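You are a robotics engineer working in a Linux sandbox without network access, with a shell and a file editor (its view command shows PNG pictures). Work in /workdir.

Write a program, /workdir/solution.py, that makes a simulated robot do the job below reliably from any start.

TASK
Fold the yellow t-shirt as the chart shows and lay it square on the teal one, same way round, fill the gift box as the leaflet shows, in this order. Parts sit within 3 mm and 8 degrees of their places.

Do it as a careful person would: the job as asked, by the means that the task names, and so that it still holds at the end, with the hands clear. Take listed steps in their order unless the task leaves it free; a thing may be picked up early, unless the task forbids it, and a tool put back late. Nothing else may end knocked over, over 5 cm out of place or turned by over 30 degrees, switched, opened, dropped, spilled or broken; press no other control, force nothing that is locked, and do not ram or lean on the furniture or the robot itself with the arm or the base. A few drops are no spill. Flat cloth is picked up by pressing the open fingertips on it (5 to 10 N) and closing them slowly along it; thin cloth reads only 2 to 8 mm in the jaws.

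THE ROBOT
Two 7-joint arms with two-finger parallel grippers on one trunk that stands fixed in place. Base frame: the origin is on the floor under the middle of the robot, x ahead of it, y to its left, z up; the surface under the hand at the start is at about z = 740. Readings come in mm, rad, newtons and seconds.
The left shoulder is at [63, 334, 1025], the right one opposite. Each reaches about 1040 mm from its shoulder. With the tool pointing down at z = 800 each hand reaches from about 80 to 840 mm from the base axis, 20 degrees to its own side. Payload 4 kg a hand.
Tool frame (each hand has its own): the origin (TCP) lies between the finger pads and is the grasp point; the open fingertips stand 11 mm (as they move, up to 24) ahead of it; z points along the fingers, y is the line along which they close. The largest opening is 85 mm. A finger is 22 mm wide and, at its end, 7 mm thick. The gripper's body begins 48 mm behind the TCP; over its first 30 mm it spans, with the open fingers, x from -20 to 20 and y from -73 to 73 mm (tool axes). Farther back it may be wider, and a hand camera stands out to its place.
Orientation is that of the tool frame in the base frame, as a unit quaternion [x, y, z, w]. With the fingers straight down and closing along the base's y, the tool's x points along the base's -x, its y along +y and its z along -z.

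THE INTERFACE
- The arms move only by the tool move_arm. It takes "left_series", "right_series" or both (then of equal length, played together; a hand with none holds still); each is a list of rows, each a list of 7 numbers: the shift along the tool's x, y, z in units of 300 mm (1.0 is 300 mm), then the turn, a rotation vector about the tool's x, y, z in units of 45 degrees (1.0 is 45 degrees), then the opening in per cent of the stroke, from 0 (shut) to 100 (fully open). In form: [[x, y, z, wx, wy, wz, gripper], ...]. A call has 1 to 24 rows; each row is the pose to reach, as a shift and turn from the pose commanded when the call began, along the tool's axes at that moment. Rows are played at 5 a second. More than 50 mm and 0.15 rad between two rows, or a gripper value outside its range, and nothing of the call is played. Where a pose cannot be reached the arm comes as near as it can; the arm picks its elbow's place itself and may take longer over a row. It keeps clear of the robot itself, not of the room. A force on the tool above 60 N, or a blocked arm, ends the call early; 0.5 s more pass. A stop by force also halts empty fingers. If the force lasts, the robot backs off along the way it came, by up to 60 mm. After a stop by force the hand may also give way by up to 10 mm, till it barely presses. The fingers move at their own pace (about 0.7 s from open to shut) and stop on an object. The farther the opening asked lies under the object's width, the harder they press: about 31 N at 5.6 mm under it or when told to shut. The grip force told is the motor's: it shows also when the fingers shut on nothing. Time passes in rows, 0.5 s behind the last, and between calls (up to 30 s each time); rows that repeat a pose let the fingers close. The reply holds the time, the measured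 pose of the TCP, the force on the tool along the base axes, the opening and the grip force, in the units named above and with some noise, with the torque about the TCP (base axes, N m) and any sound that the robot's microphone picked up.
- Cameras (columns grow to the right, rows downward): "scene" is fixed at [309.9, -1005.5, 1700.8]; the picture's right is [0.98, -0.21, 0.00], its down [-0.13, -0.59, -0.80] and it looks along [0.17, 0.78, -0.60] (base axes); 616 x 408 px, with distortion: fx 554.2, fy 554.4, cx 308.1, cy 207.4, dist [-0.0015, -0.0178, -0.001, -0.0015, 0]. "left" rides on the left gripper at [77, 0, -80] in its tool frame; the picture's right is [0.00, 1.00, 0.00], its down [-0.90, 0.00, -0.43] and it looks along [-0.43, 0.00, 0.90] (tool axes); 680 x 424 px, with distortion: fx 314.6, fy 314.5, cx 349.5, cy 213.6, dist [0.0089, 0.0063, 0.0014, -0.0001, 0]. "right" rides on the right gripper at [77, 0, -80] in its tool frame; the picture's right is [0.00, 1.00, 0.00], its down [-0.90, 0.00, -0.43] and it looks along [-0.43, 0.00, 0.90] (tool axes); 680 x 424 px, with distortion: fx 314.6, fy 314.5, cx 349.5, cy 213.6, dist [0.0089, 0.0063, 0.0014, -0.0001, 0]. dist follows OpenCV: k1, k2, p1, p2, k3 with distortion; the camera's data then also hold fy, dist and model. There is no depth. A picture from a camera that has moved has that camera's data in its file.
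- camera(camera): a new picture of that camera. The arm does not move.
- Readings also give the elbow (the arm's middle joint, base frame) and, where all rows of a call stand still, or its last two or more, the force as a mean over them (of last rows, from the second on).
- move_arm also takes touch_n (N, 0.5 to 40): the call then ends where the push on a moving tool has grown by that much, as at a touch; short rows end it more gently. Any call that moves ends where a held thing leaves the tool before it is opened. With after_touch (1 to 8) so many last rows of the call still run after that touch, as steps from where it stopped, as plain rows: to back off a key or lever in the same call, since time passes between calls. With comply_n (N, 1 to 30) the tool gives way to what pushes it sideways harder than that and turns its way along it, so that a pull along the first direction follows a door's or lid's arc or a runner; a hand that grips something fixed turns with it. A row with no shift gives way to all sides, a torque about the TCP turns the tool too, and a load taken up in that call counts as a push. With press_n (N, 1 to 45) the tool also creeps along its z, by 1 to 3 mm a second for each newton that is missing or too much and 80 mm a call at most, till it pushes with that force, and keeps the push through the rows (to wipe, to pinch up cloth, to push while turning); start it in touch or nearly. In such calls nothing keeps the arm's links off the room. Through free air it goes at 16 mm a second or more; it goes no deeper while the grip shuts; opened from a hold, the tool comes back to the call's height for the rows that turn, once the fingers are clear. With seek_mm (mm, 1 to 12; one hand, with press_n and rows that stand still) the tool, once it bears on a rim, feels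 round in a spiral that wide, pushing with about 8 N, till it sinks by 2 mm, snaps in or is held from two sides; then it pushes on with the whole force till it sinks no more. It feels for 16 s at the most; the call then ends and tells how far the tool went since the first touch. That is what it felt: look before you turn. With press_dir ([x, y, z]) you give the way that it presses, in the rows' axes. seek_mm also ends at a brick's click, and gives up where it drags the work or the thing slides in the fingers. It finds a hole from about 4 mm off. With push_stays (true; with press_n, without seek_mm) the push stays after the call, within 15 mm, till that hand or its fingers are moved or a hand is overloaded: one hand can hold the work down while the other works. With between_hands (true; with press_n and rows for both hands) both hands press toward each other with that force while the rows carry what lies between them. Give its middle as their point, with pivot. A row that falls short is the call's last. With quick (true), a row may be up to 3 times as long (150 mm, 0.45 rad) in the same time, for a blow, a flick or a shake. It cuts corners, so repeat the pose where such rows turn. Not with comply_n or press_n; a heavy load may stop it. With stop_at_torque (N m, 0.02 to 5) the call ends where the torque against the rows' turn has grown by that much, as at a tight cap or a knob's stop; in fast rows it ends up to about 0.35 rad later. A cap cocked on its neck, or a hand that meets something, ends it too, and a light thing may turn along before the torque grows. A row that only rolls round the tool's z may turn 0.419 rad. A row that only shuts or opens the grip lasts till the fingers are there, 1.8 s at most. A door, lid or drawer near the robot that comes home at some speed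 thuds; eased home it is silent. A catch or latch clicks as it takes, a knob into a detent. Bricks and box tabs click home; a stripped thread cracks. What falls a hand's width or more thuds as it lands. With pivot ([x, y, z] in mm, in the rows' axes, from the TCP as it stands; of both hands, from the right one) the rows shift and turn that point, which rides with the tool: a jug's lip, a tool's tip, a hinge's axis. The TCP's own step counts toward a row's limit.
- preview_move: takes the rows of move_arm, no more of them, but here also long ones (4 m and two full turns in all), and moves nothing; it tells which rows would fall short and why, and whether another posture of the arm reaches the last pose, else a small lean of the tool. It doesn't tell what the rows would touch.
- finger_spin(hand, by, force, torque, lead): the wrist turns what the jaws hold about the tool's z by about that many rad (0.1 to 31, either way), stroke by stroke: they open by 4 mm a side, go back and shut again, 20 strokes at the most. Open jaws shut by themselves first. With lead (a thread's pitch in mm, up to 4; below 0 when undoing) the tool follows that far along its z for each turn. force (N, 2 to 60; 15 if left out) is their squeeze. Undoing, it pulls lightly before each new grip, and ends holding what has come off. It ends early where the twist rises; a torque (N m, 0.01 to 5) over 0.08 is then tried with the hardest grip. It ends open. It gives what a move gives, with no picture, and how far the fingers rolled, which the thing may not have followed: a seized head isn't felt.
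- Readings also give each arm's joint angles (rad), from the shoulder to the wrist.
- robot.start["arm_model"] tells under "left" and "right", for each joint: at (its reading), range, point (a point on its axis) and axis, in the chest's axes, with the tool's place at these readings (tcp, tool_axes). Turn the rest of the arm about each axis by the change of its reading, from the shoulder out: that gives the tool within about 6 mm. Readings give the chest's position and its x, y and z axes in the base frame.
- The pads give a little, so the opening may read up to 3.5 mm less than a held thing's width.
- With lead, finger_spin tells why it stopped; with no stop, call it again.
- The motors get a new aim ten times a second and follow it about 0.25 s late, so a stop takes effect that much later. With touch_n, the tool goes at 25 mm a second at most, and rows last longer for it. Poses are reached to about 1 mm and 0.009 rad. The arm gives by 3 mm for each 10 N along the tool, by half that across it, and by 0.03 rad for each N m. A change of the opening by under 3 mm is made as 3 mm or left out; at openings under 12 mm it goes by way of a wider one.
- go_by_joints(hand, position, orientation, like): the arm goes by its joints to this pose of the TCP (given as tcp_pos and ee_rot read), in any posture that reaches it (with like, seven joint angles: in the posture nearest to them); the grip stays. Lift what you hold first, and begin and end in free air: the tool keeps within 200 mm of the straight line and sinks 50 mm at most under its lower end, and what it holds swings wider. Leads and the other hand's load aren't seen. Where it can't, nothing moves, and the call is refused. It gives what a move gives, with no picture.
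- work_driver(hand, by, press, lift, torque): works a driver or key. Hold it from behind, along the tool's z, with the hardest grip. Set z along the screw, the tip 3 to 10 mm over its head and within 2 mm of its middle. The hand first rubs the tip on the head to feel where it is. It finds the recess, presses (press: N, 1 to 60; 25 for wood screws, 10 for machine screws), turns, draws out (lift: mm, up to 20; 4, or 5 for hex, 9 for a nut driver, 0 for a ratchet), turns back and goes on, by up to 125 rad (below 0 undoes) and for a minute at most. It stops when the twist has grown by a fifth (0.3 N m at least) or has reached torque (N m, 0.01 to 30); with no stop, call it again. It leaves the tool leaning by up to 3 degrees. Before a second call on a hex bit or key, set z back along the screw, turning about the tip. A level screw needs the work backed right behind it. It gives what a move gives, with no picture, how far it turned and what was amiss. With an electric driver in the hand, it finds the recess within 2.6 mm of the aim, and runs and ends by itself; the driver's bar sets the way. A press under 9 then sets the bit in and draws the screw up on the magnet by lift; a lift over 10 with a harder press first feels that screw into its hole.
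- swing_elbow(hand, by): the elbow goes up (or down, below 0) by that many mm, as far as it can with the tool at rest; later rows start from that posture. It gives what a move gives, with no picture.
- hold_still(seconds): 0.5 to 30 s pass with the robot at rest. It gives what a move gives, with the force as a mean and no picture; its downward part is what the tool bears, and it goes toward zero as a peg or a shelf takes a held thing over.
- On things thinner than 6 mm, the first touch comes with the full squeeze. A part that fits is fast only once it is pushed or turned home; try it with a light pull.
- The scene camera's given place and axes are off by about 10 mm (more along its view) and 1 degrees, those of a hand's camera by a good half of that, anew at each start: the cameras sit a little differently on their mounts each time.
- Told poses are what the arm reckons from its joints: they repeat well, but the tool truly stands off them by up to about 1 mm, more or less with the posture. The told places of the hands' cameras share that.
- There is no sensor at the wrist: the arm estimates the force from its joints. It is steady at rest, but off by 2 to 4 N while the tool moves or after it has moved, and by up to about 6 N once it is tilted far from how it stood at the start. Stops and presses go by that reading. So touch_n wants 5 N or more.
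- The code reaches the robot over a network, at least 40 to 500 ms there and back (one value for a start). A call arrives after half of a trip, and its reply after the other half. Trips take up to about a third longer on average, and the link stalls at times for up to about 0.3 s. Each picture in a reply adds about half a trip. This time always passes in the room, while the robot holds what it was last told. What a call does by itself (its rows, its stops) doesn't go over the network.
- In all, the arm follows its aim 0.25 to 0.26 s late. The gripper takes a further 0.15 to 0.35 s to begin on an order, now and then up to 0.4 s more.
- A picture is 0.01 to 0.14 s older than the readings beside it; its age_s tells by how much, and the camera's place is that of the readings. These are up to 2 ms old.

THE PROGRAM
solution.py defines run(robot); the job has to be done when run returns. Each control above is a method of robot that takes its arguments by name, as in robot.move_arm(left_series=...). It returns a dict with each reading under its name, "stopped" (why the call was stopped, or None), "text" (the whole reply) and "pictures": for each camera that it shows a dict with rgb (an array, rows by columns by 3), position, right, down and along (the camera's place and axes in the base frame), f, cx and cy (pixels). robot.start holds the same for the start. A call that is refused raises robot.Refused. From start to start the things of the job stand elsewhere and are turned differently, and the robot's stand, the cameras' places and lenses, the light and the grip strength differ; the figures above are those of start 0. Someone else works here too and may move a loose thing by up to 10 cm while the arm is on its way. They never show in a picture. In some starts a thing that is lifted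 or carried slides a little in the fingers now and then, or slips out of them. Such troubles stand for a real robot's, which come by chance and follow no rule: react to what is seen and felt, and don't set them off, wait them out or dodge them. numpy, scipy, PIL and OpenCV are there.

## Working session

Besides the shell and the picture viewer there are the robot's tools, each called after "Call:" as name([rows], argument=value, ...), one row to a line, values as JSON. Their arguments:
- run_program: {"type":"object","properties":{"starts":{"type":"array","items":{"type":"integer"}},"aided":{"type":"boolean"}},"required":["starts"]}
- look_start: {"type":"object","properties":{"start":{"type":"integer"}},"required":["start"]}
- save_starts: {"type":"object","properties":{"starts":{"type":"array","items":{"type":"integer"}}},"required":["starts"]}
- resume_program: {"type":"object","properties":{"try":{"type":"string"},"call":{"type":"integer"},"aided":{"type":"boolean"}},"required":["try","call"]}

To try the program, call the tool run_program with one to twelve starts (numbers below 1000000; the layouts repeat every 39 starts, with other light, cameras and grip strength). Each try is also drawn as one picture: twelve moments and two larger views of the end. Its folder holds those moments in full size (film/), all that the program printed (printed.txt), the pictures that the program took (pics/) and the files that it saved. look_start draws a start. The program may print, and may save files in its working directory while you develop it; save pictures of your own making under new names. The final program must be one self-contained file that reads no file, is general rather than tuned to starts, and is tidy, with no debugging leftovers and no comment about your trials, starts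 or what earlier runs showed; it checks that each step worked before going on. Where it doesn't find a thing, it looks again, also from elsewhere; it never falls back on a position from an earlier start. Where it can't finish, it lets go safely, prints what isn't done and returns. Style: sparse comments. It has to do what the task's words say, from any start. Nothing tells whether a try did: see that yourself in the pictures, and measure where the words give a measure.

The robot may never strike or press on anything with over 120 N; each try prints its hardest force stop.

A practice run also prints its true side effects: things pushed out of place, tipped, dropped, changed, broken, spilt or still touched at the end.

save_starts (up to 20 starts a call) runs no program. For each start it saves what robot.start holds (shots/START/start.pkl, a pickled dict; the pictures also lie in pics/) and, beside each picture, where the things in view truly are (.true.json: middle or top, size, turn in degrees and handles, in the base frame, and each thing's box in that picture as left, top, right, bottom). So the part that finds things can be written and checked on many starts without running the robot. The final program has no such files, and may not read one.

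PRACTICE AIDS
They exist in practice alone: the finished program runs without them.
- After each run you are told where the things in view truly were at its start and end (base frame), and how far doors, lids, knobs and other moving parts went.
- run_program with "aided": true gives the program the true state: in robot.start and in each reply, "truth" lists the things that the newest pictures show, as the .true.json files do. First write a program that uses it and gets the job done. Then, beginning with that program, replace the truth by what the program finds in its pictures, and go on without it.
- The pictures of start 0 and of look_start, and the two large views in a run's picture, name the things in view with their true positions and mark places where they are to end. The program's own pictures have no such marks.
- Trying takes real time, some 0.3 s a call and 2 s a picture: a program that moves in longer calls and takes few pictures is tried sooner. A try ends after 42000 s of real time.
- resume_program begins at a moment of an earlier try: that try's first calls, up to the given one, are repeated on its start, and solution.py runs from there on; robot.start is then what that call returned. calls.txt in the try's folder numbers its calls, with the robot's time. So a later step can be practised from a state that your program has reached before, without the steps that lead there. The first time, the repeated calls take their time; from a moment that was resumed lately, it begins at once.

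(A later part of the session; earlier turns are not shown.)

```bash
cd /workdir && cat fin/3_things.py fin/4_arms.py
```

```text
# The box and its parts

def block(x, y, z, radius=0.0):
    corners = np.array(list(itertools.product((-1, 1), repeat=3)), float)
    if not radius:
        return corners * vec(x, y, z) / 2
    ball = np.array([unit(v) for v in itertools.product((0, 1), repeat=3) if any(v)]) * radius
    return (corners[:, None] * (vec(x, y, z) / 2 - radius + ball)).reshape(-1, 3)


def drum(diameter, low, high):
    return np.array([heading(a) * diameter / 2 + z * UP for z in (low, high) for a in range(0, 360, 15)])


# In a part's own frame the jaws close along y. pocket and yaw are in the box's frame; hold is the fingertips' height.
Part = namedtuple("Part", "name colour size solids label round pocket yaw hold squeeze")
PARTS = (
    Part("glasses case", (122, 14), (125, 50, 38), [block(124, 49, 38, 13)], [], False, (57.7, -106.6), 0, 22, 6),
    Part("strap tin", None, (40, 40, 34), [drum(40, 14, 17)], [], True, (-39.9, -80.8), 0, 21.5, 6),
    Part("mist bottle", (59, 22), (28, 28, 86), [drum(27.5, -43, -13), drum(27.5, 11, 17), drum(19, 17, 43)],
         [drum(27.5, -13, 11)], True, (-39.9, -137.5), 0, 40, 5),
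    Part("wipes box", (214, 15), (24, 42, 60), [block(24, 42, 60)], [], False, (-97.6, -131.5), 0, 36, 2.2),
    Part("sun stick", (-46, 19), (22, 22, 62), [drum(22, -31, -2), drum(22, 23, 31)], [drum(22, -2, 23)], True, (-97.6, -75.9), 90, 38, 5),
)
BOX_SIZE, FLOOR, FOAM, RIM, TEAL_TOP = (262, 332), TABLE + 4, TABLE + 23.2, TABLE + 28, TABLE + 25


def standing(pose):
    return pose.rot.apply(UP)[2] > 0.9


def squat(part):
    return part.size[0] > 2 * part.size[2]


def height(part, rot):
    return abs(rot.apply(part.size)[2])


def part_mask(view, part):
    return view.colour(*part.colour) if part.colour else view.metal()


def silhouette(view, part, pose):
    """The part's colour as it would cover the picture: a window of the picture and the cover in it."""
    solids = [(pose.p + pose.rot.apply(solid), shade) for group, shade in ((part.solids, 255), (part.label, 0)) for solid in group]
    solids.sort(key=lambda entry: -np.linalg.norm(entry[0].mean(0) - view.eye))
    hulls = [cv2.convexHull(view.project(solid).astype(np.float32))[:, 0] for solid, _ in solids]
    size = np.array(view.grey.shape[::-1])
    low = np.clip(np.vstack(hulls).min(0) - 8, 0, size - 1).astype(int)
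    high = np.clip(np.vstack(hulls).max(0) + 9, low + 1, size).astype(int)
    cover = np.zeros((high - low)[::-1], np.uint8)
    for hull, (_, shade) in zip(hulls, solids):
        inset = hull - 0.6 * np.sign(hull - hull.mean(0))
        cv2.fillConvexPoly(cover, np.rint((inset - low) * 16).astype(np.int32), shade, cv2.LINE_AA, 4)
    return np.s_[low[1]:high[1], low[0]:high[0]], cover / np.float32(255)


def match(view, mask, part, pose):
    """How well the part in this pose explains the mask, from 0 to 1."""
    window, cover = silhouette(view, part, pose)
    shared = float(np.sum(cover * mask[window]))
    return shared / (cover.sum() + mask[window].sum() - shared + 1e-6)


def fit_part(view, mask, part, place, start, steps):
    """The pose place(x) in which the part covers the mask best, and how well."""
    def misfit(x):
        window, cover = silhouette(view, part, place(x))
        return -float(np.sum(cover * (mask[window] - 0.3)))

    simplex = np.vstack([start, start + np.diag(steps)])
    pose = place(minimize(misfit, start, method="Nelder-Mead", options={"initial_simplex": simplex, "xatol": 0.05, "fatol": 0.5}).x)
    return pose, match(view, mask, part, pose)


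def guises(view, part):
    """The ways in which the part can rest, upright first, each with the shape that shows of it and the mask that shows it."""
    mask, lying = part_mask(view, part), Rot.from_euler("y", 90, degrees=True)
    yield Rot.identity(), part, mask
    if not part.round:
        yield Rot.from_euler("x", 90, degrees=True), part, mask
    if not part.colour and view.eye[2] > TABLE + 400:
        yield lying, part._replace(solids=[drum(37, -17, 17)]), view.neutral()
    elif not part.colour:
        yield lying, part._replace(solids=[drum(37, -8, 8)]), mask
    elif not squat(part):
        yield lying, part, mask


def label_up(view, part, pose):
    """The lying part's pose with its upper end where the label shows. Of the tin only the bare half has been fitted."""
    label, off = (view.rgb.min(2), 0) if part.colour else (view.neutral() * view.warmth(), 9)
    axis, top = pose.rot.apply(UP), pose.p + UP * height(part, pose.rot) / 2
    band = np.multiply.outer(np.linspace(3, 11, 9) + off, axis)[:, None] + np.multiply.outer(np.linspace(-7, 7, 15), np.cross(UP, axis))
    upper, lower = (np.percentile(view.sample(label, top + k * band), 85) for k in (1, -1))
    rot = turned(180) * pose.rot if lower > 1.1 * upper and not part.label else pose.rot
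    return Pose(pose.p + rot.apply(off * UP), rot)


def candidates(view, mask, shape, rest, support):
    """For each patch of the mask that is about the right size, the poses in which the shape fits it and how well."""
    joined = morph(mask > 0.5, cv2.MORPH_CLOSE, 2 * int((5500 if shape.label else 600) / (view.eye[2] - TABLE)) + 3)
    for blob in blobs(joined, 25):
        pixel = np.argwhere(blob).mean(0)[::-1]
        floor = support(view.on_plane(pixel, TABLE + shape.size[2] / 2)[0])
        if floor is None:
            continue
        z = floor + height(shape, rest) / 2
        middle = view.on_plane(pixel, z)[0, :2]

        def place(x):
            return Pose(at(x, z), turned(x[2]) * rest if len(x) > 2 else rest)

        if 0.3 < blob.sum() / (silhouette(view, shape, place(middle))[1].sum() + 1) < 4:
            yaws = range(0, 360 if shape.label else 180, 60)
            for start in [middle] if shape.round and standing(place(middle)) else [np.r_[middle, yaw] for yaw in yaws]:
                yield fit_part(view, mask, shape, place, start, (4, 4, 20)[:len(start)])


def find_part(view, part, support):
    """The part's pose and the quality of the match. support gives the height of what is under a place, or None."""
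    found = [(pose, quality * (1 if standing(pose) else 0.93)) for rest, shape, mask in guises(view, part)
             for pose, quality in candidates(view, mask * view.clear(), shape, rest, support)]
    pose, quality = max(found, key=lambda entry: entry[1], default=(None, 0))
    return label_up(view, part, pose) if pose and not standing(pose) else pose, quality


def slide(gripped, view, part, pose):
    """How far ahead and up the part has slid in the fingers, from the view in which it was gripped in this pose to a later one."""
    ways = np.array([np.cross(UP, gripped.axes[0]), UP])

    def place(x):
        return Pose(pose.p + x @ ways, pose.rot)

    then, now = (fit_part(gripped, part_mask(seen, part), part, place, np.zeros(2), (3, 3))[0].p for seen in (gripped, view))
    return ways @ (now - then)


def steady(before, after, part):
    """How alike the held part shows in two views, from 0 to 1. Its foot, which a pocket may hide, is left out."""
    u, v = np.rint(before.K[:2, 2]).astype(int)
    masks = [part_mask(view, part)[v + 50:, u - 45:u + 45] for view in (before, after)]
    return np.minimum(*masks).sum() / (np.maximum(*masks).sum() + 1)


def seated(view, box, part):
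    """Whether the part shows down in its pocket rather than on the foam."""
    def matching(foot):
        middle = foot + part.size[2] / 2
        shape = part._replace(solids=[np.maximum(solid, (-np.inf, -np.inf, FOAM - middle)) for solid in part.solids])
        return match(view, part_mask(view, part), shape, Pose(box.point(*part.pocket, middle), turned(box.yaw)))

    return matching(FLOOR) > max(matching(FOAM), 0.35)


def rim(middle, size, z, round_, brighter):
    """Points round a rim in the box's frame, each with a second one along the rim and a third on its brighter side."""
    x, y = np.array(size[:2]) / 2 + 0.55
    if round_:
        spots = [(heading(a) * x, a) for a in range(0, 360, 12)]
    else:
        spots = [(heading(a) * out + heading(a + 90) * u, a)
                 for a, out, half in ((0, x, y), (90, y, x), (180, x, y), (270, y, x)) for u in np.arange(4 - half, half - 3, 5)]
    return np.array([(p, p + heading(a + 90), p + brighter * heading(a)) for p, a in spots]) + at(middle, z)


def find_box(view):
    """The box's frame, in which red walls show all round and white foam on the right, or None."""
    red, white = morph(view.colour(*RED) > 0.5, cv2.MORPH_CLOSE, 3), view.neutral()
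    near_red = morph(red, cv2.MORPH_DILATE, 3).astype(np.float32)
    walls = rim((0, 0), np.subtract(BOX_SIZE, 6), RIM, False, 1)[:, 0].T
    foam = rim((0, -106.6), (235, 92), FOAM, False, 1)[:, 0].T

    def likeness(box):
        return view.sample(near_red, box.point(*walls)[None]).mean() + view.sample(white, box.point(*foam)[None]).mean()

    boxes = []
    for blob in blobs(red, 300)[:4]:
        middle, size, angle = cv2.minAreaRect(view.on_plane(np.argwhere(blob)[:, ::-1], RIM)[:, :2].astype(np.float32))
        for quarter, corner in itertools.product(range(4), itertools.product((0, 1, -1), repeat=2)):
            yaw = wrap(angle + 90 * quarter)
            boxes.append(Frame(Frame(middle, yaw).point(*(np.roll(size, quarter) - BOX_SIZE) * corner / 2, 0), yaw))
    box = max(boxes, key=likeness, default=None)
    return box if box and likeness(box) > 1.1 else None


def fit_box(view, box, empty):
    """The box's frame from the edges of the foam and its empty pockets, and how many of their points agree with it."""
    rims = [rim(part.pocket, part.size, FOAM - 2, part.round, 1) for part in empty] + [rim((0, -106.6), (251.5, 108.4), FOAM, False, -1)]
    rims = np.concatenate(rims)
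    rims = rims[view.sample(view.clear(), box.point(*rims[:, 0].T)[None])[0] > 0.9].transpose(1, 0, 2)
    if rims.shape[1] < 30:
        return box, 0
    pivot = rims[0].mean(0) * (1, 1, 0)
    image = cv2.GaussianBlur(np.log(view.grey + 10), (0, 0), 0.7)

    def frame(x):
        yaw = box.yaw + x[2]
        return Frame(box.point(*pivot) + at(x, 0) - turned(yaw).apply(pivot), yaw)

    def seen(x, k=0):
        return view.project(frame(x).point(*rims[k].T))

    x = np.zeros(3)
    across = edge_normals(seen(x), seen(x, 1), seen(x, 2))
    gy, gx = np.gradient(cv2.GaussianBlur(image, (0, 0), 1.3))

    def contrast(x):
        u, v = np.rint(seen(x)).astype(int).clip(0, np.array(image.shape[::-1]) - 1).T
        return np.minimum(gx[v, u] * across[:, 0] + gy[v, u] * across[:, 1], 0.04).sum()

    x = max((vec(dx, dy, 0) for dx in np.arange(-9, 9.1, 1.5) for dy in np.arange(-9, 9.1, 1.5)), key=contrast)
    for reach in (4, 2.5, 2):
        hits, rise = edge_near(image, seen(x), across, reach)

        def misses(x):
            return np.sum((seen(x) - hits) * across, 1) * (rise > 0.025)

        x = least_squares(lambda x: np.r_[misses(x), 0.3 * x[2]], x, loss="cauchy", f_scale=0.7).x
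    return frame(x), int(np.sum((rise > 0.025) & (np.abs(misses(x)) < 0.8)))


# The arms

class Arms:
    """Moves the hands in the base frame. A goal is a position, an orientation and an opening; None keeps each."""

    def __init__(self, robot):
        self.robot, self.state = robot, robot.start
        self.pose = {hand: self.measured(hand) for hand in HANDS}
        self.opening = dict.fromkeys(HANDS, 100)
        self.optics = dict.fromkeys(HANDS, ())

    def measured(self, hand):
        return Pose(np.array(self.state[hand + "_tcp_pos"], float), Rot.from_quat(self.state[hand + "_ee_rot"]))

    def width(self, hand):
        return float(self.state[hand + "_gripper_width"])

    def picture(self, hand):
        return self.robot.camera(camera=hand)["pictures"][hand]

    def look(self, hand):
        return View(self.picture(hand), *self.optics[hand])

    def series(self, paths):
        def row(start, p, rot, opening):
            back = start.rot.inv()
            return np.r_[back.apply(p - start.p) / 300, (back * rot).as_rotvec() / (math.pi / 4), opening].tolist()

        return {hand + "_series": [row(self.pose[hand], *goal) for goal in path] for hand, path in paths.items()}

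    def possible(self, paths):
        return "every row is in reach" in self.robot.preview_move(**self.series(paths))["text"]

    def play(self, paths, **options):
        """Plays a list of goals for each hand. True if a touch that was asked for ended them."""
        for first in range(0, len(next(iter(paths.values()))), 24):
            piece = {hand: path[first:first + 24] for hand, path in paths.items()}
            self.state = self.robot.move_arm(**self.series(piece), **options)
            trouble = self.state["stopped"] or ("out of reach" in self.state["text"] and "a pose was out of reach")
            for hand, path in piece.items():
                self.pose[hand] = self.measured(hand) if trouble or "press_n" in options else Pose(*path[-1][:2])
                self.opening[hand] = path[-1][2]
            if trouble and not options:
                raise Fault(trouble)
            if trouble:
                return True
        return False

    def go(self, goals, step=45, wait=0, **options):
        ends, n = {}, 1
        for hand, goal in goals.items():
            now = (*self.pose[hand], self.opening[hand])
            ends[hand] = [old if new is None else new for old, new in itertools.zip_longest(now, goal)]
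            way = Rot.concatenate([now[1]] + [rot for _, rot in between(hand, now, ends[hand], 8)])
            turn = 8 * (way[:-1].inv() * way[1:]).magnitude().max()
            n = max(n, math.ceil(np.linalg.norm(ends[hand][0] - now[0]) / step), math.ceil(turn / 0.14))
        return self.play({hand: [(*pose, end[2]) for pose in between(hand, self.pose[hand], end, n)] + [end] * wait
                          for hand, end in ends.items()}, **options)

    def move(self, hand, p=None, rot=None, opening=None, **options):
        return self.go({hand: (p, rot, opening)}, **options)

    def shift(self, hands, by, opening=None, **options):
        return self.go({hand: (self.pose[hand].p + by, None, opening) for hand in hands}, **options)

    def grip(self, hands, opening):
        self.play({hand: [(*self.pose[hand], opening)] for hand in hands})

    def rise(self, z):
        """Brings the hands that are lower straight up to z."""
        goals = {hand: eased(hand, at(p, z), rot) for hand, (p, rot) in self.pose.items() if p[2] < z - 1}
        if goals:
            self.go(goals)

    def home(self, hand, p, rot):
        """Goes to the pose by the joints, into the posture with the elbow up."""
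        upper, elbow, wrist = planar_joints(hand, p, math.degrees(np.linalg.norm(posture(hand, p, rot)[1])))
        like = [-SIDE[hand] * math.radians(outward(hand, p)), upper, 0, elbow, 0, wrist, 0]
        try:
            self.state = self.robot.go_by_joints(hand=hand, position=p.tolist(), orientation=rot.as_quat().tolist(), like=like)
        except self.robot.Refused:
            self.move(hand, p, rot)
        self.pose[hand] = self.measured(hand) if self.state["stopped"] else Pose(p, rot)

    def travel(self, goals):
        """Goes through free air, and sets right an arm whose elbow has wandered."""
        try:
            self.go(goals, wait=1)
            astray = [hand for hand in goals if abs(self.state[hand + "_joint angles"][2]) > 0.55]
        except Fault:
            astray = goals
        for hand in astray:
            self.home(hand, *goals[hand][:2])

    def unload(self):
        """Sets down whatever the hands still hold, right under them, and brings them up."""
        for hand in HANDS:
            if self.width(hand) > 0.3 and self.state[hand + "_grasp_force"] > 3:
                p, rot = self.pose[hand]
                self.move(hand, at(p, TABLE + 45), easy(hand, at(p, TABLE + 45), posture(hand, p, rot)[0]), step=5, touch_n=7)
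                self.grip([hand], min(self.width(hand) / 0.85 + 25, 100))
        self.rise(TABLE + 175)
```

```bash
cd /workdir && cat fin/5_bench.py
```

```text
# The table

GRID = np.stack(np.meshgrid(np.arange(150, 950, 5.0), np.arange(-800, 850, 5.0), TABLE, indexing="ij"), -1)[:, :, 0]
LOOKOUTS = ((560, 0), (520, -130), (560, 150), (460, 0), (420, -270))
NEAR, TRAVEL = TABLE + 140, TABLE + 175


def park(hand):
    return vec(380, 540 * SIDE[hand], 1040), down(20 * SIDE[hand])


def radius(hand, p):
    return np.linalg.norm((p - shoulder(hand))[..., :2], axis=-1)


class Bench:
    """What has been seen of the table: its edges, the box, the loose parts and the room between them."""

    def __init__(self, arms):
        self.arms, self.box, self.parts, self.middle, self.gripped = arms, None, {}, 0.0, None
        pictures = {hand: [arms.robot.start["pictures"][hand]] for hand in HANDS}
        for x, go in ((500, arms.home), (560, arms.move)):
            for hand, goal in self.lookouts(x, 0).items():
                go(hand, *goal[:2])
                pictures[hand].append(arms.picture(hand))
        for hand, taken in pictures.items():
            arms.optics[hand] = mount_error(taken), colour_cast(View(taken[-1]))
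        self.survey([])

    def lookouts(self, x, aside):
        return {hand: (*gaze(vec(x, k * max(k * y, 70), 1380), vec(640, y, TABLE)), 100)
                for hand, k in SIDE.items() for y in [self.middle + aside + 165 * k]}

    def support(self, p):
        """The height on which a loose part would rest at p, or None where none can be."""
        s, t = self.box.local(p)
        if abs(s) < BOX_SIZE[0] / 2 and abs(t) < BOX_SIZE[1] / 2:
            return FOAM if t < -35 else TEAL_TOP + 12
        return TABLE if p[0] > self.front and s < 200 and t > -700 and p[1] < self.end else None

    def survey(self, wanted, first=0):
        """Looks from above, and again from elsewhere till the box and the wanted parts are found."""
        self.arms.rise(TRAVEL)
        self.parts, box = {}, None
        for x, aside in np.roll(LOOKOUTS, -first, 0):
            self.arms.travel(self.lookouts(x, aside))
            views = [self.arms.look(hand) for hand in HANDS]
            if not box:
                box = next(filter(None, map(find_box, views[::-1])), None)
                if not box:
                    continue
                self.box = box
                self.map(views)
            for part in wanted:
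                pose, quality = max((find_part(view, part, self.support) for view in views), key=lambda found: found[1])
                if quality > 0.42:
                    self.parts.setdefault(part.name, pose)
            if len(self.parts) == len(wanted):
                break
        if not box:
            raise Fault("the box was not found")
        self.middle = box.origin[1] + 50

    def map(self, views):
        bare = np.max([view.sample(view.table() * view.clear(), GRID) for view in views], 0) > 0.5
        bare = blobs(morph(bare, cv2.MORPH_OPEN, 5), 0)[0]
        self.front = np.percentile(GRID[bare.argmax(0)[bare.any(0)], 0, 0], 15)
        self.end = np.percentile(GRID[0, -1 - bare[:, ::-1].argmax(1)[bare.any(1)], 1], 70)
        self.room = 5 * cv2.distanceTransform(np.pad(bare, 1).astype(np.uint8), cv2.DIST_L2, 5)[1:-1, 1:-1]
        self.line = float(np.clip(250, self.box.origin[1] + BOX_SIZE[1] / 2 + 197, self.end - 250))

    def clearance(self, points, part):
        """How far the points are from the box's walls and from the parts other than this one."""
        beyond = np.abs(self.box.local(points)) - np.divide(BOX_SIZE, 2)
        walls = np.linalg.norm(np.maximum(beyond, 0), axis=-1) - np.minimum(beyond.max(-1), 0)
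        things = [pose.p + pose.rot.apply(np.vstack(other.solids) * (scale, 1, scale)) for other in PARTS for scale in (1, 0.6, 0.2)
                  for name, pose in self.parts.items() if name == other.name != part.name]
        return np.min([walls] + [cKDTree(thing[:, :2]).query(points[..., :2])[0] for thing in things], 0)

    def free_spot(self, hand, part, needed, limit=np.inf):
        """A place with this much room, right of the limit if may be, that this hand and the right one reach."""
        room = np.minimum(self.room + max(needed - 110, 0), self.clearance(GRID, part))
        cost = 6 * np.maximum(needed - room, 0) + 2 * np.maximum(GRID[..., 1] - limit, 0) + 0.1 * np.abs(radius("right", GRID) - 450)
        cost += 4 * np.maximum(-460 - self.box.local(GRID)[..., 1], 0)
        cost += 1e4 * ((np.abs(radius(hand, GRID) - 480) > 200) | (np.abs(radius("right", GRID) - 480) > 200) | (np.minimum(room, self.room) < 40))
        if cost.min() >= 1e4:
            raise Fault("there is no free place for the " + part.name)
        return GRID.reshape(-1, 3)[cost.argmin()]


# Handling the parts

def grip_height(part, lean):
    """The TCP's height over the foot of a part that it holds. The fingertips come forward as the jaws close."""
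    ahead = 24 - 13 * (part.size[1] / 85) ** 2.7
    return part.hold + ahead * math.cos(math.radians(lean)) + 11 * math.sin(math.radians(lean))


def least_lean(hand, p, yaw):
    return next((lean for lean in range(0, 40, 3) if all(reaches(hand, at(p, z), down(yaw, lean)) for z in (TABLE + 45, NEAR))), 0)


def grip_yaw(bench, hand, part, pose):
    out = outward(hand, pose.p)
    if not (standing(pose) and part.round):
        return out + wrap(bearing(pose.rot.apply(vec(1, 0, 0) if standing(pose) or squat(part) else UP)) - out, 180)

    def freedom(yaw):
        fingers = pose.p + np.outer([-35, -15, 15, 35] + np.repeat([-0.5, 0.5], 2) * part.size[1], heading(yaw + 90))
        return min(bench.clearance(fingers, part).min(), 35) - 0.02 * abs(yaw - out)

    return max(out + np.arange(-90, 91, 15), key=freedom)


def finger_room(bench, hand, part):
    """The part's width between the jaws, and the room for a finger on its tighter side."""
    pose = bench.parts[part.name]
    across = heading(grip_yaw(bench, hand, part, pose) + 90)
    width = part.size[0] if part.round else np.abs(pose.rot.inv().apply(across)) @ part.size
    return width, bench.clearance(pose.p + np.outer((-0.5, 0.5), width * across), part).min()


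def hover(arms, hand, p, rot, z, opening=None):
    """Goes over p at the height z, or as high as the arm reaches there."""
    z = next((h for h in np.arange(z, TABLE + 105, -5) if reaches(hand, at(p, h), rot)), z)
    arms.move(hand, at(p, z), rot, opening, wait=1)


def lower(arms, hand, p, step, force=7):
    """True if the hand met something on its way to p."""
    return arms.move(hand, p, step=step, touch_n=force)


def inspect(bench, hand, part, lean=0):
    """Looks at the part from straight above. Returns its pose and the lean in which the hand reaches it."""
    arms, pose = bench.arms, bench.parts[part.name]
    for _ in range(4):
        yaw, expected = grip_yaw(bench, hand, part, pose), pose.p
        lean = max(lean, least_lean(hand, expected, yaw))
        hover(arms, hand, expected, down(yaw, lean), NEAR + (bench.support(expected) or TABLE) - TABLE, 100)
        pose, quality = find_part(arms.look(hand), part, lambda p: bench.support(p) if np.linalg.norm(p - expected) < 170 else None)
        if quality < 0.5:
            break
        bench.parts[part.name] = pose
        if np.linalg.norm(pose.p - expected) < 12:
            return pose, lean
    raise Fault("the %s is not where it was seen" % part.name)


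def holding(arms, hand, width):
    return -4 < arms.width(hand) - width < 3 and arms.state[hand + "_grasp_force"] > 2


def clamp(arms, hand, part, width):
    """Shuts the jaws on the part gently, and a little tighter if they hardly press."""
    arms.grip([hand], (width - part.squeeze) / 0.85)
    if arms.state[hand + "_grasp_force"] < 5:
        arms.grip([hand], (width + 4) / 0.85)
        arms.grip([hand], (width - part.squeeze - 1) / 0.85)


def grasp(bench, hand, part, p, rot):
    """Comes down to p with the jaws round the part, shuts them and lifts. False if the part is not in them."""
    arms, (width, room) = bench.arms, finger_room(bench, hand, part)
    opening = (width + 2 * np.clip(room - 18, 4, 12)) / 0.85
    arms.move(hand, p + UP * (part.size[2] - part.hold + 22), rot, opening)
    lower(arms, hand, p, 5)
    if arms.pose[hand].p[2] < p[2] + 6:
        clamp(arms, hand, part, width)
    if holding(arms, hand, width):
        bench.gripped = arms.look(hand)
    else:
        arms.grip([hand], opening)
    hover(arms, hand, arms.pose[hand].p, rot, TRAVEL)
    return holding(arms, hand, width)


def let_go(arms, hand, part, by):
    arms.grip([hand], (arms.width(hand) + by) / 0.85)
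    p, rot = arms.pose[hand]
    arms.move(hand, p - rot.apply(UP) * (part.size[2] - part.hold + 12), step=15)
    hover(arms, hand, arms.pose[hand].p, rot, NEAR)


def put(arms, hand, part, p, rot):
    """Carries the part over p, lowers the TCP to p and lets go."""
    hover(arms, hand, p, rot, TRAVEL)
    arms.move(hand, p + 22 * UP, step=30)
    lower(arms, hand, p + 0.3 * UP, 3)
    let_go(arms, hand, part, 18)


def stand_up(bench, hand, part):
    """Lays a fallen part in a free place, crosswise to the arm, and tips it upright there."""
    arms, pose = bench.arms, bench.parts[part.name]
    foot = bearing(-pose.rot.apply(UP))
    level = max(height(part, pose.rot) / 2 + 12, 27)
    yaw, spot = grip_yaw(bench, hand, part, pose), bench.free_spot(hand, part, 170)
    if not grasp(bench, hand, part, pose.p + UP * (level - height(part, pose.rot) / 2), down(yaw)):
        return
    across = outward(hand, spot) - 90 * SIDE[hand]
    put(arms, hand, part, at(spot, TABLE + level), down(outward(hand, spot) + wrap(across + yaw - foot - outward(hand, spot))))
    bench.parts[part.name] = Pose(at(spot, pose.p[2]), turned(across - foot) * pose.rot)
    pose = inspect(bench, hand, part)[0]
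    if standing(pose):
        return
    foot = across + wrap(bearing(pose.rot.apply(UP)) - across, 180)
    above = min(part.hold + 20, part.size[2] + 2)
    p = at(pose.p + heading(foot) * (part.size[2] / 2 - above), max(pose.p[2] + 10, TABLE + 25))
    hover(arms, hand, p, down(foot, 55), NEAR)
    if grasp(bench, hand, part, p, down(foot, 55)):
        put(arms, hand, part, at(pose.p, TABLE + above), down(foot, -35))
        bench.parts[part.name] = Pose(at(pose.p, TABLE + part.size[2] / 2), turned(foot))


def lay_flat(bench, hand, part):
    """Takes a part that stands on its narrow side to a free place, and sets it down there leaning past its balance."""
    pose, spot = bench.parts[part.name], bench.free_spot(hand, part, 170)
    out = outward(hand, spot)
    if grasp(bench, hand, part, pose.p + 24 * UP, down(grip_yaw(bench, hand, part, pose))):
        put(bench.arms, hand, part, spot + 42 * UP, down(out, 48, out - 90 * SIDE[hand]))
        bench.parts[part.name] = Pose(spot + UP * part.size[2] / 2, turned(out))


def drag(bench, hand, part, lean):
    """Draws a low part by its top toward its freer side."""
    arms, pose = bench.arms, bench.parts[part.name]
    yaw, top = grip_yaw(bench, hand, part, pose), pose.p + UP * height(part, pose.rot) / 2

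    def room(way):
        return bench.clearance(pose.p + np.outer((20, 45, 70), way), part).min() if bench.support(pose.p + 90 * way) else -1

    arms.move(hand, *tips(top + 15 * UP, down(yaw, lean)), 0, wait=3)
    lower(arms, hand, arms.pose[hand].p - 19 * UP, 3)
    arms.shift([hand], 40 * max(heading(yaw + 90), heading(yaw - 90), key=room), step=5, press_n=7)
    hover(arms, hand, *arms.pose[hand], NEAR)


def take(bench, hand, part, lean=0):
    """Grips the part upright and lifts it. Returns the lean of the grip."""
    bench.arms.travel({other: park(other) for other in HANDS if other != hand})
    for needed in (20, 20, 0, 35, 0, 35, 0):
        pose, lean = inspect(bench, hand, part, lean)
        p = pose.p + UP * (grip_height(part, lean) - part.size[2] / 2)
        if pose.p[2] < TABLE + 27 and finger_room(bench, hand, part)[1] < needed:
            drag(bench, hand, part, lean)
        elif not standing(pose):
            (lay_flat if squat(part) else stand_up)(bench, hand, part)
        elif grasp(bench, hand, part, p, down(grip_yaw(bench, hand, part, pose), lean)):
            return lean
    raise Fault("the %s could not be gripped" % part.name)


def set_aside(bench, hand, part, lean):
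    spot = bench.free_spot(hand, part, 55 + max(part.size[:2]) / 2, bench.line - 330)
    put(bench.arms, hand, part, spot + grip_height(part, lean) * UP, down((outward(hand, spot) + outward("right", spot)) / 2, lean))


def clear_table(bench):
    """Moves the loose parts out of the room that the shirt needs."""
    faults = 0
    for _ in range(14):
        bench.survey(PARTS, faults)
        edges = {part.name: bench.parts[part.name].p[1] + max(part.size[:2]) / 2 for part in PARTS if part.name in bench.parts}
        part = max(PARTS, key=lambda part: edges.get(part.name, -np.inf))
        if edges.get(part.name, -np.inf) < bench.line - 285:
            return
        hand = "right" if radius("right", bench.parts[part.name].p) < 680 else "left"
        try:
            set_aside(bench, hand, part, take(bench, hand, part))
        except Fault as fault:
            faults += 1
            print("While clearing the table:", fault)
            bench.arms.unload()
            if faults == 3:
                break
    raise Fault("the table could not be cleared")


def sight_box(bench, part, empty, lean):
    """Measures the box from beside the pocket and from over it, with the part in the right hand. True if it was seen."""
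    arms, fits = bench.arms, []
    for aside, z in (((-50, -70), TRAVEL), ((0, 0), RIM + 40 + grip_height(part, lean))):
        p = bench.box.point(*np.add(part.pocket, aside), 0)
        hover(arms, "right", p, down(bench.box.yaw + part.yaw, lean), TRAVEL)
        hover(arms, "right", p, down(bench.box.yaw + part.yaw, lean), z)
        fits.append(fit_box(arms.look("right"), bench.box, empty))
        best, agreeing = max(fits, key=lambda fit: fit[1])
        if agreeing > 55:
            alike = [box.origin for box, count in fits if count > 55 and np.linalg.norm(box.origin - best.origin) < 2.5]
            bench.box = Frame(np.mean(alike, 0), best.yaw)
    return agreeing > 55


def sink(arms, hand, home):
    """Lowers a part to its home, pushing harder if it catches on the rim. True if it went all the way."""
    lower(arms, hand, home, 2.5)
    caught = arms.pose[hand].p[2]
    return caught < home[2] + 7.5 or any(not lower(arms, hand, at(home, caught - 15), 2.5, 11) or arms.pose[hand].p[2] < caught - 8.5
                                         for _ in range(2))


def seat(bench, part, lean):
    """Lets the part down into its pocket, allowing for how it has slid in the fingers. True if it is in."""
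    arms, hand, yaw, width = bench.arms, "right", bench.box.yaw + part.yaw, part.size[1]
    view = arms.look(hand)
    slid = slide(bench.gripped, view, part, bench.parts[part.name])
    ahead, up = slid if part.colour and 2 < np.linalg.norm(slid) < 20 else (0, 0)
    for offset in (0, -1.8, 1.8):
        home = bench.box.point(*part.pocket, FLOOR + 0.5 + grip_height(part, lean) - up) + (offset - ahead) * heading(yaw)
        arms.move(hand, home + 34 * UP, down(yaw, lean), step=15, wait=1)
        sunk = sink(arms, hand, home)
        if not holding(arms, hand, width):
            arms.grip([hand], (width + 8) / 0.85)
            lower(arms, hand, home, 2.5)
            clamp(arms, hand, part, width)
            sunk = arms.pose[hand].p[2] < home[2] + 7
        if not holding(arms, hand, width) or steady(view, arms.look(hand), part) < 0.7:
            return False
        if sunk:
            return True
        arms.move(hand, home + 34 * UP, step=15)
    return False


def insert(bench, part, empty):
    arms, hand = bench.arms, "right"
    if part.name not in bench.parts:
        raise Fault("the %s was not found" % part.name)
    if radius(hand, bench.parts[part.name].p) > 700:
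        set_aside(bench, "left", part, take(bench, "left", part))
        return False
    lean = take(bench, hand, part, least_lean(hand, bench.box.point(*part.pocket, 0), bench.box.yaw + part.yaw))
    if not (sight_box(bench, part, empty, lean) and seat(bench, part, lean)):
        hover(arms, hand, *arms.pose[hand], TRAVEL)
        if holding(arms, hand, part.size[1]):
            set_aside(bench, hand, part, lean)
        raise Fault("the %s did not go into its pocket" % part.name)
    let_go(arms, hand, part, 8)
    return seated(arms.look(hand), bench.box, part)


def fill_box(bench, remaining):
    """Puts the parts in their pockets in the leaflet's order, and takes them off the list as they go in."""
    for part in list(remaining):
        for attempt in range(6):
            try:
                bench.survey(remaining, attempt)
                if insert(bench, part, remaining):
                    remaining.remove(part)
                    break
            except Fault as fault:
                print("While filling the box:", fault)
                bench.arms.unload()
        else:
            return
```

```bash
cd /workdir && cat fin/6_shirt.py fin/7_unfold.py
```

```text
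# Seeing the shirt. In its own frame s runs from the collar to the hem, with the origin half way.

HALF_LENGTH, HALF_WIDTH = 220, 155
CUFFS = (56, 14), (97, 28)  # width and depth that show of a gathered sleeve and of a flat one


class Outline(Frame):
    """The yellow shirt's silhouette in a frame on the table."""
    SPAN = 400

    def __init__(self, view, origin, yaw, z=TABLE + 4):
        super().__init__(origin, yaw)
        self.view = view
        self.grid = self.point(*np.mgrid[-self.SPAN:self.SPAN, -self.SPAN:self.SPAN], z)
        self.yellow = view.sample(view.colour(*YELLOW), self.grid) > 0.7
        contours = cv2.findContours(morph(self.yellow, cv2.MORPH_OPEN, 5), cv2.RETR_EXTERNAL, cv2.CHAIN_APPROX_NONE)[0]
        contour = max(contours, key=cv2.contourArea, default=None)
        if contour is None or cv2.contourArea(contour) < 12000:
            raise Fault("the yellow shirt was not found")
        self.mask = cv2.drawContours(np.zeros(self.yellow.shape, np.uint8), [contour], -1, 1, -1)
        self.edge = contour[:, 0, ::-1].astype(float) - self.SPAN
        self.middle = self.point(*(np.argwhere(self.mask).mean(0) - self.SPAN), TABLE)

    def covers(self, points):
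        s, t = np.moveaxis(np.rint(points).astype(int).clip(-self.SPAN, self.SPAN - 1) + self.SPAN, -1, 0)
        return self.mask[s, t]

    def border(self, axis, sign, low, high):
        """The outermost points along one axis, for each millimetre of the other one from low to high."""
        edge = self.edge[(self.edge[:, 1 - axis] >= low) & (self.edge[:, 1 - axis] <= high)]
        if not len(edge):
            raise Fault("the shirt does not lie as expected")
        places = np.unique(edge[:, 1 - axis])
        return places, np.array([sign * (sign * edge[edge[:, 1 - axis] == place, axis]).max() for place in places])

    def side(self, sign, s, half=12):
        return float(np.median(self.border(1, sign, s - half, s + half)[1]))

    def end(self, sign, t=0, half=50):
        return float(np.median(self.border(0, sign, t - half, t + half)[1]))

    def shows_print(self):
        return morph(morph(self.mask, cv2.MORPH_ERODE, 9) & ~self.yellow, cv2.MORPH_OPEN, 5).sum() > 600

    def change(self, view, p):
        """The share of the place round p that looks different in a later view."""
        near = p + np.stack(np.mgrid[-34:35:2, -34:35:2, 2:3], -1)[:, :, 0]
        cloth, bare = (view.sample(image, near) > 0.5 for image in (view.colour(*YELLOW), view.table()))
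        return float(np.where(self.covers(self.local(near)), bare & ~cloth, cloth).mean())

    def flat(self):
        """Whether the shirt, seen in its own frame, is spread out from hem to collar with both sleeves out."""
        return (self.mask.sum() > 128000 and self.edge[:, 0].min() < 22 - HALF_LENGTH
                and all(k * self.side(k, -120, 30) > HALF_WIDTH + 20 for k in (1, -1)))

    def cuffs(self, width, depth):
        """For places on the outline: how unlike the square end of a sleeve each is, where it is and its inward bearing."""
        a, d = np.mgrid[-width / 2 - 10:width / 2 + 11:2, -10:depth + 1:2]
        inside, beside = (np.abs(a) < width / 2 - 3) & (d > 1), (np.abs(a) > width / 2 + 3) & (d > 1)
        corners = inside & (np.abs(a) > width / 2 - 10) & (d < 9)
        edge, found = uniform_filter1d(self.edge, 13, 0, mode="wrap"), []
        for p, chord in list(zip(edge, np.roll(edge, -14, 0) - np.roll(edge, 14, 0)))[::2]:
            inward = bearing(chord) + 90
            cloth = self.covers(p + a[..., None] * heading(inward - 90)[:2] + d[..., None] * heading(inward)[:2])
            misfit = 2 - cloth[inside].mean() - cloth[corners].mean() + cloth[beside].mean() + cloth[d < -1].mean()
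            found.append((misfit, self.point(*p, TABLE), self.yaw + inward))
        return found

    def body(self):
        """The outline in the shirt's own frame if its hem lies spread out on the far side, else None."""
        d, t = np.mgrid[-18:130:4, -200:201:4]

        def fit(yaw):
            frame = Frame((0, 0), yaw)
            s, across = frame.local(np.c_[self.edge, 0 * self.edge[:, 0]]).T
            sides = across[np.abs(s - s.max() + 75) < 50]
            frame = Frame(frame.point(s.max() - 3 - HALF_LENGTH, (sides.min() + sides.max()) / 2, 0), yaw)
            cloth = self.covers(frame.point(HALF_LENGTH - d, t, 0)[..., :2])
            return np.mean(cloth != ((d > 0) & (np.abs(t) < HALF_WIDTH))), frame

        misfit, frame = min(map(fit, range(-40, 41, 2)), key=lambda found: found[0])
        if misfit < 0.07:
            return Outline(self.view, self.point(*frame.origin), self.yaw + frame.yaw).squared().squared()
        return None

    def squared(self):
        hem = self.end(1, half=80)
        axis = np.mean([np.polyfit(*self.border(1, k, hem - 220, hem - 40), 1) for k in (1, -1)], 0)
        origin = self.point(hem - HALF_LENGTH, np.polyval(axis, hem - HALF_LENGTH), 0)
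        return Outline(self.view, origin, wrap(self.yaw + math.degrees(math.atan(axis[0]))))


# Handling cloth

CLOTH = TABLE + 2.5
Grip = namedtuple("Grip", "p rot slide")
Plan = namedtuple("Plan", "cost grip path")


def overlook(bench, target, z=1370, yaw=0, level=TABLE + 4):
    """The shirt's outline as the left hand sees it from this height."""
    eye = vec(np.clip(target[0] - 20, 400, 560 + 0.6 * (1370 - z)), np.clip(target[1], 60, 560), z)
    aside = vec(bench.front + 220, min(eye[1], bench.line) - 400, 1040), down(40)
    bench.arms.travel({"left": (*gaze(eye, at(target, TABLE)), 100), "right": (*aside, 100)})
    return Outline(bench.arms.look("left"), target, yaw, level)


def stances(hand, points, closing):
    """Orientations with a level closing line in which the hand reaches the points, each with a cost."""
    out = outward(hand, np.mean(points, 0))
    for skew in range(-165, 181, 15):
        yaw = closing + 90 + skew
        if abs(wrap(yaw - out)) <= 115:
            leans = [lean for lean in range(-24, 65, 4) if all(reaches(hand, *tips(p, down(yaw, lean))) for p in points)]
            for lean in leans:
                if (lean - min(leans, key=abs)) % 12 == 0:
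                    yield abs(wrap(skew, 180)) + 0.4 * abs(lean) + 2 * max(lean - 48, 0) + 0.1 * abs(wrap(yaw - out)), down(yaw, lean)


def choose(arms, options):
    """The cheapest plans, one for each hand, that are in reach and keep the arms apart."""
    def way(hand, plan):
        p, rot, _ = plan.grip
        return between(hand, arms.pose[hand], tips(p + 45 * UP, rot), 8) + [tips(p, rot)] + plan.path[1::2]

    ranked = {hand: [(plan, way(hand, plan)) for plan in sorted(plans, key=lambda plan: plan.cost)[:24]] for hand, plans in options.items()}
    previews = 0
    for chosen in sorted(itertools.product(*ranked.values()), key=lambda chosen: sum(plan.cost for plan, _ in chosen)):
        plans, ways = (dict(zip(options, column)) for column in zip(*chosen))
        if all(gap(*poses) > 35 for poses in zip(*(ways.get(hand, itertools.repeat(arms.pose[hand])) for hand in HANDS))):
            if arms.possible({hand: [(*pose, 40) for pose in poses] for hand, poses in ways.items()}):
                return plans
            previews += 1
            if previews == 25:
                break
    raise Fault("the shirt cannot be reached where it lies")


def closing_line(rot, inward):
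    line = unit(at(rot.apply([0, 1, 0]), 0))
    return line if line @ inward > 0 else -line


def corner_grip(shirt, k, rot, z=CLOTH):
    """A grip on a far corner, with the outer finger just off the cloth."""
    side = shirt.side(k, shirt.end(1) - 30)
    tip = shirt.point(shirt.end(1, side - 25 * k, 12), side, z)
    back, across = -shirt.along, -k * shirt.left
    line = closing_line(rot, back + across)
    return Grip(tip + sum(max(28 * line @ way, 14 - 5 * line @ way) * way for way in (back, across)) - 15 * line, rot, 15 * line)


def fingertips(arms, hand):
    p, rot = arms.pose[hand]
    return p - tips(np.zeros(3), rot)[0]


def has_cloth(arms, hand):
    return arms.opening[hand] == 0 and arms.width(hand) > 0.7


def check_hold(arms, hands, fault=Fault):
    if not all(has_cloth(arms, hand) for hand in hands):
        raise fault("the shirt is not in the fingers")


def weak(arms, hands, force):
    return [hand for hand in hands if arms.state[hand + "_grasp_force"] < force]


def squeeze(arms, hands):
    if weak(arms, hands, 12):
        arms.play({hand: [(*arms.pose[hand], opening) for opening in (4, 0)] for hand in weak(arms, hands, 12)})


def nip(arms, grips, opening):
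    """Sets the open fingertips on the cloth, and shuts them while the hands slide."""
    arms.go({hand: tips(grip.p, grip.rot) for hand, grip in grips.items()}, step=20)
    if any(grip.slide.any() for grip in grips.values()):
        arms.play({hand: [(*tips(grip.p + grip.slide * k / 3, grip.rot), opening * max(2 - k, 0) / 3) for k in range(4)]
                   for hand, grip in grips.items()})
    else:
        arms.grip(grips, 0)
    arms.shift(grips, 6 * UP)
    squeeze(arms, grips)


def pinch(arms, shirt, plans, opening=40, force=9):
    """Takes the planned grips. A hand that gets no hold of this force takes its grip again a little deeper."""
    grips = {hand: plan.grip for hand, plan in plans.items()}
    arms.go({hand: (*tips(grip.p + 45 * UP, grip.rot), opening) for hand, grip in grips.items()})
    if max(shirt.change(arms.look(hand), grip.p) for hand, grip in grips.items()) > 0.3:
        raise Missed("the shirt is not where it was seen")
    nip(arms, grips, opening)
    again = {hand: grip._replace(p=grip.p + 4 * unit(shirt.middle - grip.p) - UP) for hand, grip in grips.items()
             if weak(arms, [hand], force) or not has_cloth(arms, hand)}
    if again:
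        arms.grip(again, opening)
        arms.go({hand: tips(grip.p + 25 * UP, grip.rot) for hand, grip in again.items()})
        nip(arms, again, opening)
    check_hold(arms, grips, Missed)


def splayed(hand, rot, angle):
    """Leans the wrist away from the other hand."""
    return Rot.from_euler("x", -angle * SIDE[hand], degrees=True) * rot


def carrying(x, y, z, half, yaws):
    """Poses with the fingertips at x and z, either side of y."""
    places = {hand: vec(x, y + SIDE[hand] * half, z) for hand in yaws}
    rots = {hand: splayed(hand, easy(hand, p + 24 * UP, yaws[hand]), 6) for hand, p in places.items()}
    return {hand: (p - rots[hand].apply(24 * UP), rots[hand]) for hand, p in places.items()}


def carry(arms, goals, **options):
    arms.go(goals, **options)
    check_hold(arms, [hand for hand in goals if arms.opening[hand] == 0])


def leave(arms, hands, sweep, opening=40):
    """Lets go and sweeps the open fingers over the edge, which lays it flat."""
    arms.grip(hands, opening)
    arms.go({hand: eased(hand, arms.pose[hand].p + sweep, arms.pose[hand].rot) for hand in hands}, step=20)
    arms.rise(max(arms.pose[hand].p[2] for hand in hands) + 70)


def put_down(bench):
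    """Frees both hands. What they hold in the air, one of them draws out over the table first."""
    arms = bench.arms
    hand, other = sorted(HANDS, key=lambda hand: not has_cloth(arms, hand))
    aloft = has_cloth(arms, hand) and arms.pose[hand].p[2] > TABLE + 110
    arms.grip([other] if aloft else HANDS, 45)
    arms.rise(TRAVEL)
    if aloft:
        arms.travel({other: park(other)})
        for x, z in ((380, 1200), (170, TABLE + 50)):
            p = vec(bench.front + x, bench.line - 70, z)
            arms.move(hand, p, easy(hand, p, outward(hand, p)))
        leave(arms, [hand], np.zeros(3))


# Spreading the shirt out

HANG, VIEWS = vec(590, 300, 1120), (55, 82, 110)


def side_view(angle):
    """A level view of the hanging shirt's lower end. The hand lies on its side, which keeps the arm high."""
    rot = down(angle - 100, 52, angle - 10)
    return HANG - 230 * heading(angle) + 30 * UP - rot.apply(CAMERA_AT), rot


def hang_up(arms, shirt, p, inward):
    p = at(p + 6 * heading(inward), CLOTH)
    plans = choose(arms, {"left": [Plan(cost, Grip(p, rot, np.zeros(3)), []) for cost, rot in stances("left", [p], inward + 90)]})
    pinch(arms, shirt, plans)
    yaw = posture("left", *arms.pose["left"])[0]
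    carry(arms, {"left": (at(p, 1000), easy("left", at(p, 1000), yaw))})
    carry(arms, {"left": (HANG + vec(-35, 0, 430), down(-10, 75, 0)), "right": side_view(VIEWS[0])}, wait=12)


def lowest_tip(arms):
    """Of the tips that hang lowest, the one on the right hand's side, carved out of three silhouettes; or None."""
    cells = HANG + np.stack(np.mgrid[-90:91:3, -90:91:3, -90:120:3], -1).reshape(61, -1, 3)
    cloth = np.ones(cells.shape[:2], bool)
    for angle in VIEWS:
        arms.move("right", *side_view(angle), wait=1)
        view = arms.look("right")
        silhouettes = blobs(morph(view.colour(*YELLOW) > 0.5, cv2.MORPH_CLOSE, 5), 400)
        cloth &= view.sample(np.sum(silhouettes + [0 * view.grey], 0, np.float32), cells) > 0.5
        if cloth.sum() < 30:
            return None
    rank = cells[cloth] @ vec(0, 0.4, 1)
    return cells[cloth][rank < np.sort(rank)[3] + 9].mean(0)


def catch_tip(arms):
    for _ in range(5):
        tip = lowest_tip(arms)
        if tip is None:
            if arms.pose["left"].p[2] < HANG[2] + 280:
                break
            carry(arms, {"left": (arms.pose["left"].p - 90 * UP,)}, wait=6)
            continue
        before = tip - vec(0, 110, -15)
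        arms.move("right", before, down(90, 80), 55)
        arms.move("right", tip + vec(0, 12, 6), step=35, wait=1)
        arms.grip(["right"], 0)
        if has_cloth(arms, "right"):
            return squeeze(arms, HANDS)
        arms.move("right", before, opening=100)
        arms.move("right", *side_view(VIEWS[-1]))
    raise Fault("the lower end of the hanging shirt could not be caught")


def lay_by_tips(bench):
    """Draws the shirt out over the table between the hands. Returns a point beyond the right one's tip."""
    arms, yaws = bench.arms, {"left": -90, "right": 90}
    half = float(np.clip(np.linalg.norm(fingertips(arms, "left") - fingertips(arms, "right")) / 2 + 3, 135, 200))
    carry(arms, {"left": (vec(600, bench.line + 0.75 * half, 1130 + 0.85 * half), down(-90, 30, -20)),
                 "right": (vec(600, bench.line - 0.75 * half, 1130), down(90, 45, 70))})
    for x, z, wait in ((520, 1076, 2), (490, 996, 0), (220, 806, 0), (120, 766, 0)):
        carry(arms, carrying(bench.front + x, bench.line, z, half, yaws), step=40, wait=wait)
    leave(arms, HANDS, np.zeros(3), 50)
    return vec(bench.front + x - 30, bench.line - half - 70, TABLE)


def lay_by_hem(bench, body):
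    arms = bench.arms
    plans = choose(arms, {hand: [Plan(cost, corner_grip(body, k, rot), [])
                                 for cost, rot in stances(hand, [corner_grip(body, k, down(0)).p], body.yaw + 30 * k)]
                          for hand, k in SIDE.items()})
    pinch(arms, body, plans)
    half = np.linalg.norm(fingertips(arms, "left") - fingertips(arms, "right")) / 2 + 1
    yaws = {hand: posture(hand, *arms.pose[hand])[0] - body.yaw for hand in HANDS}
    for x, z, wait in ((290, 980, 0), (35, 1185, 4), (np.clip(725 - bench.front, 450, 500), 762, 0)):
        carry(arms, carrying(bench.front + x, bench.line, z, half, yaws), step=40, wait=wait)
    leave(arms, HANDS, vec(35, 0, -8))
```

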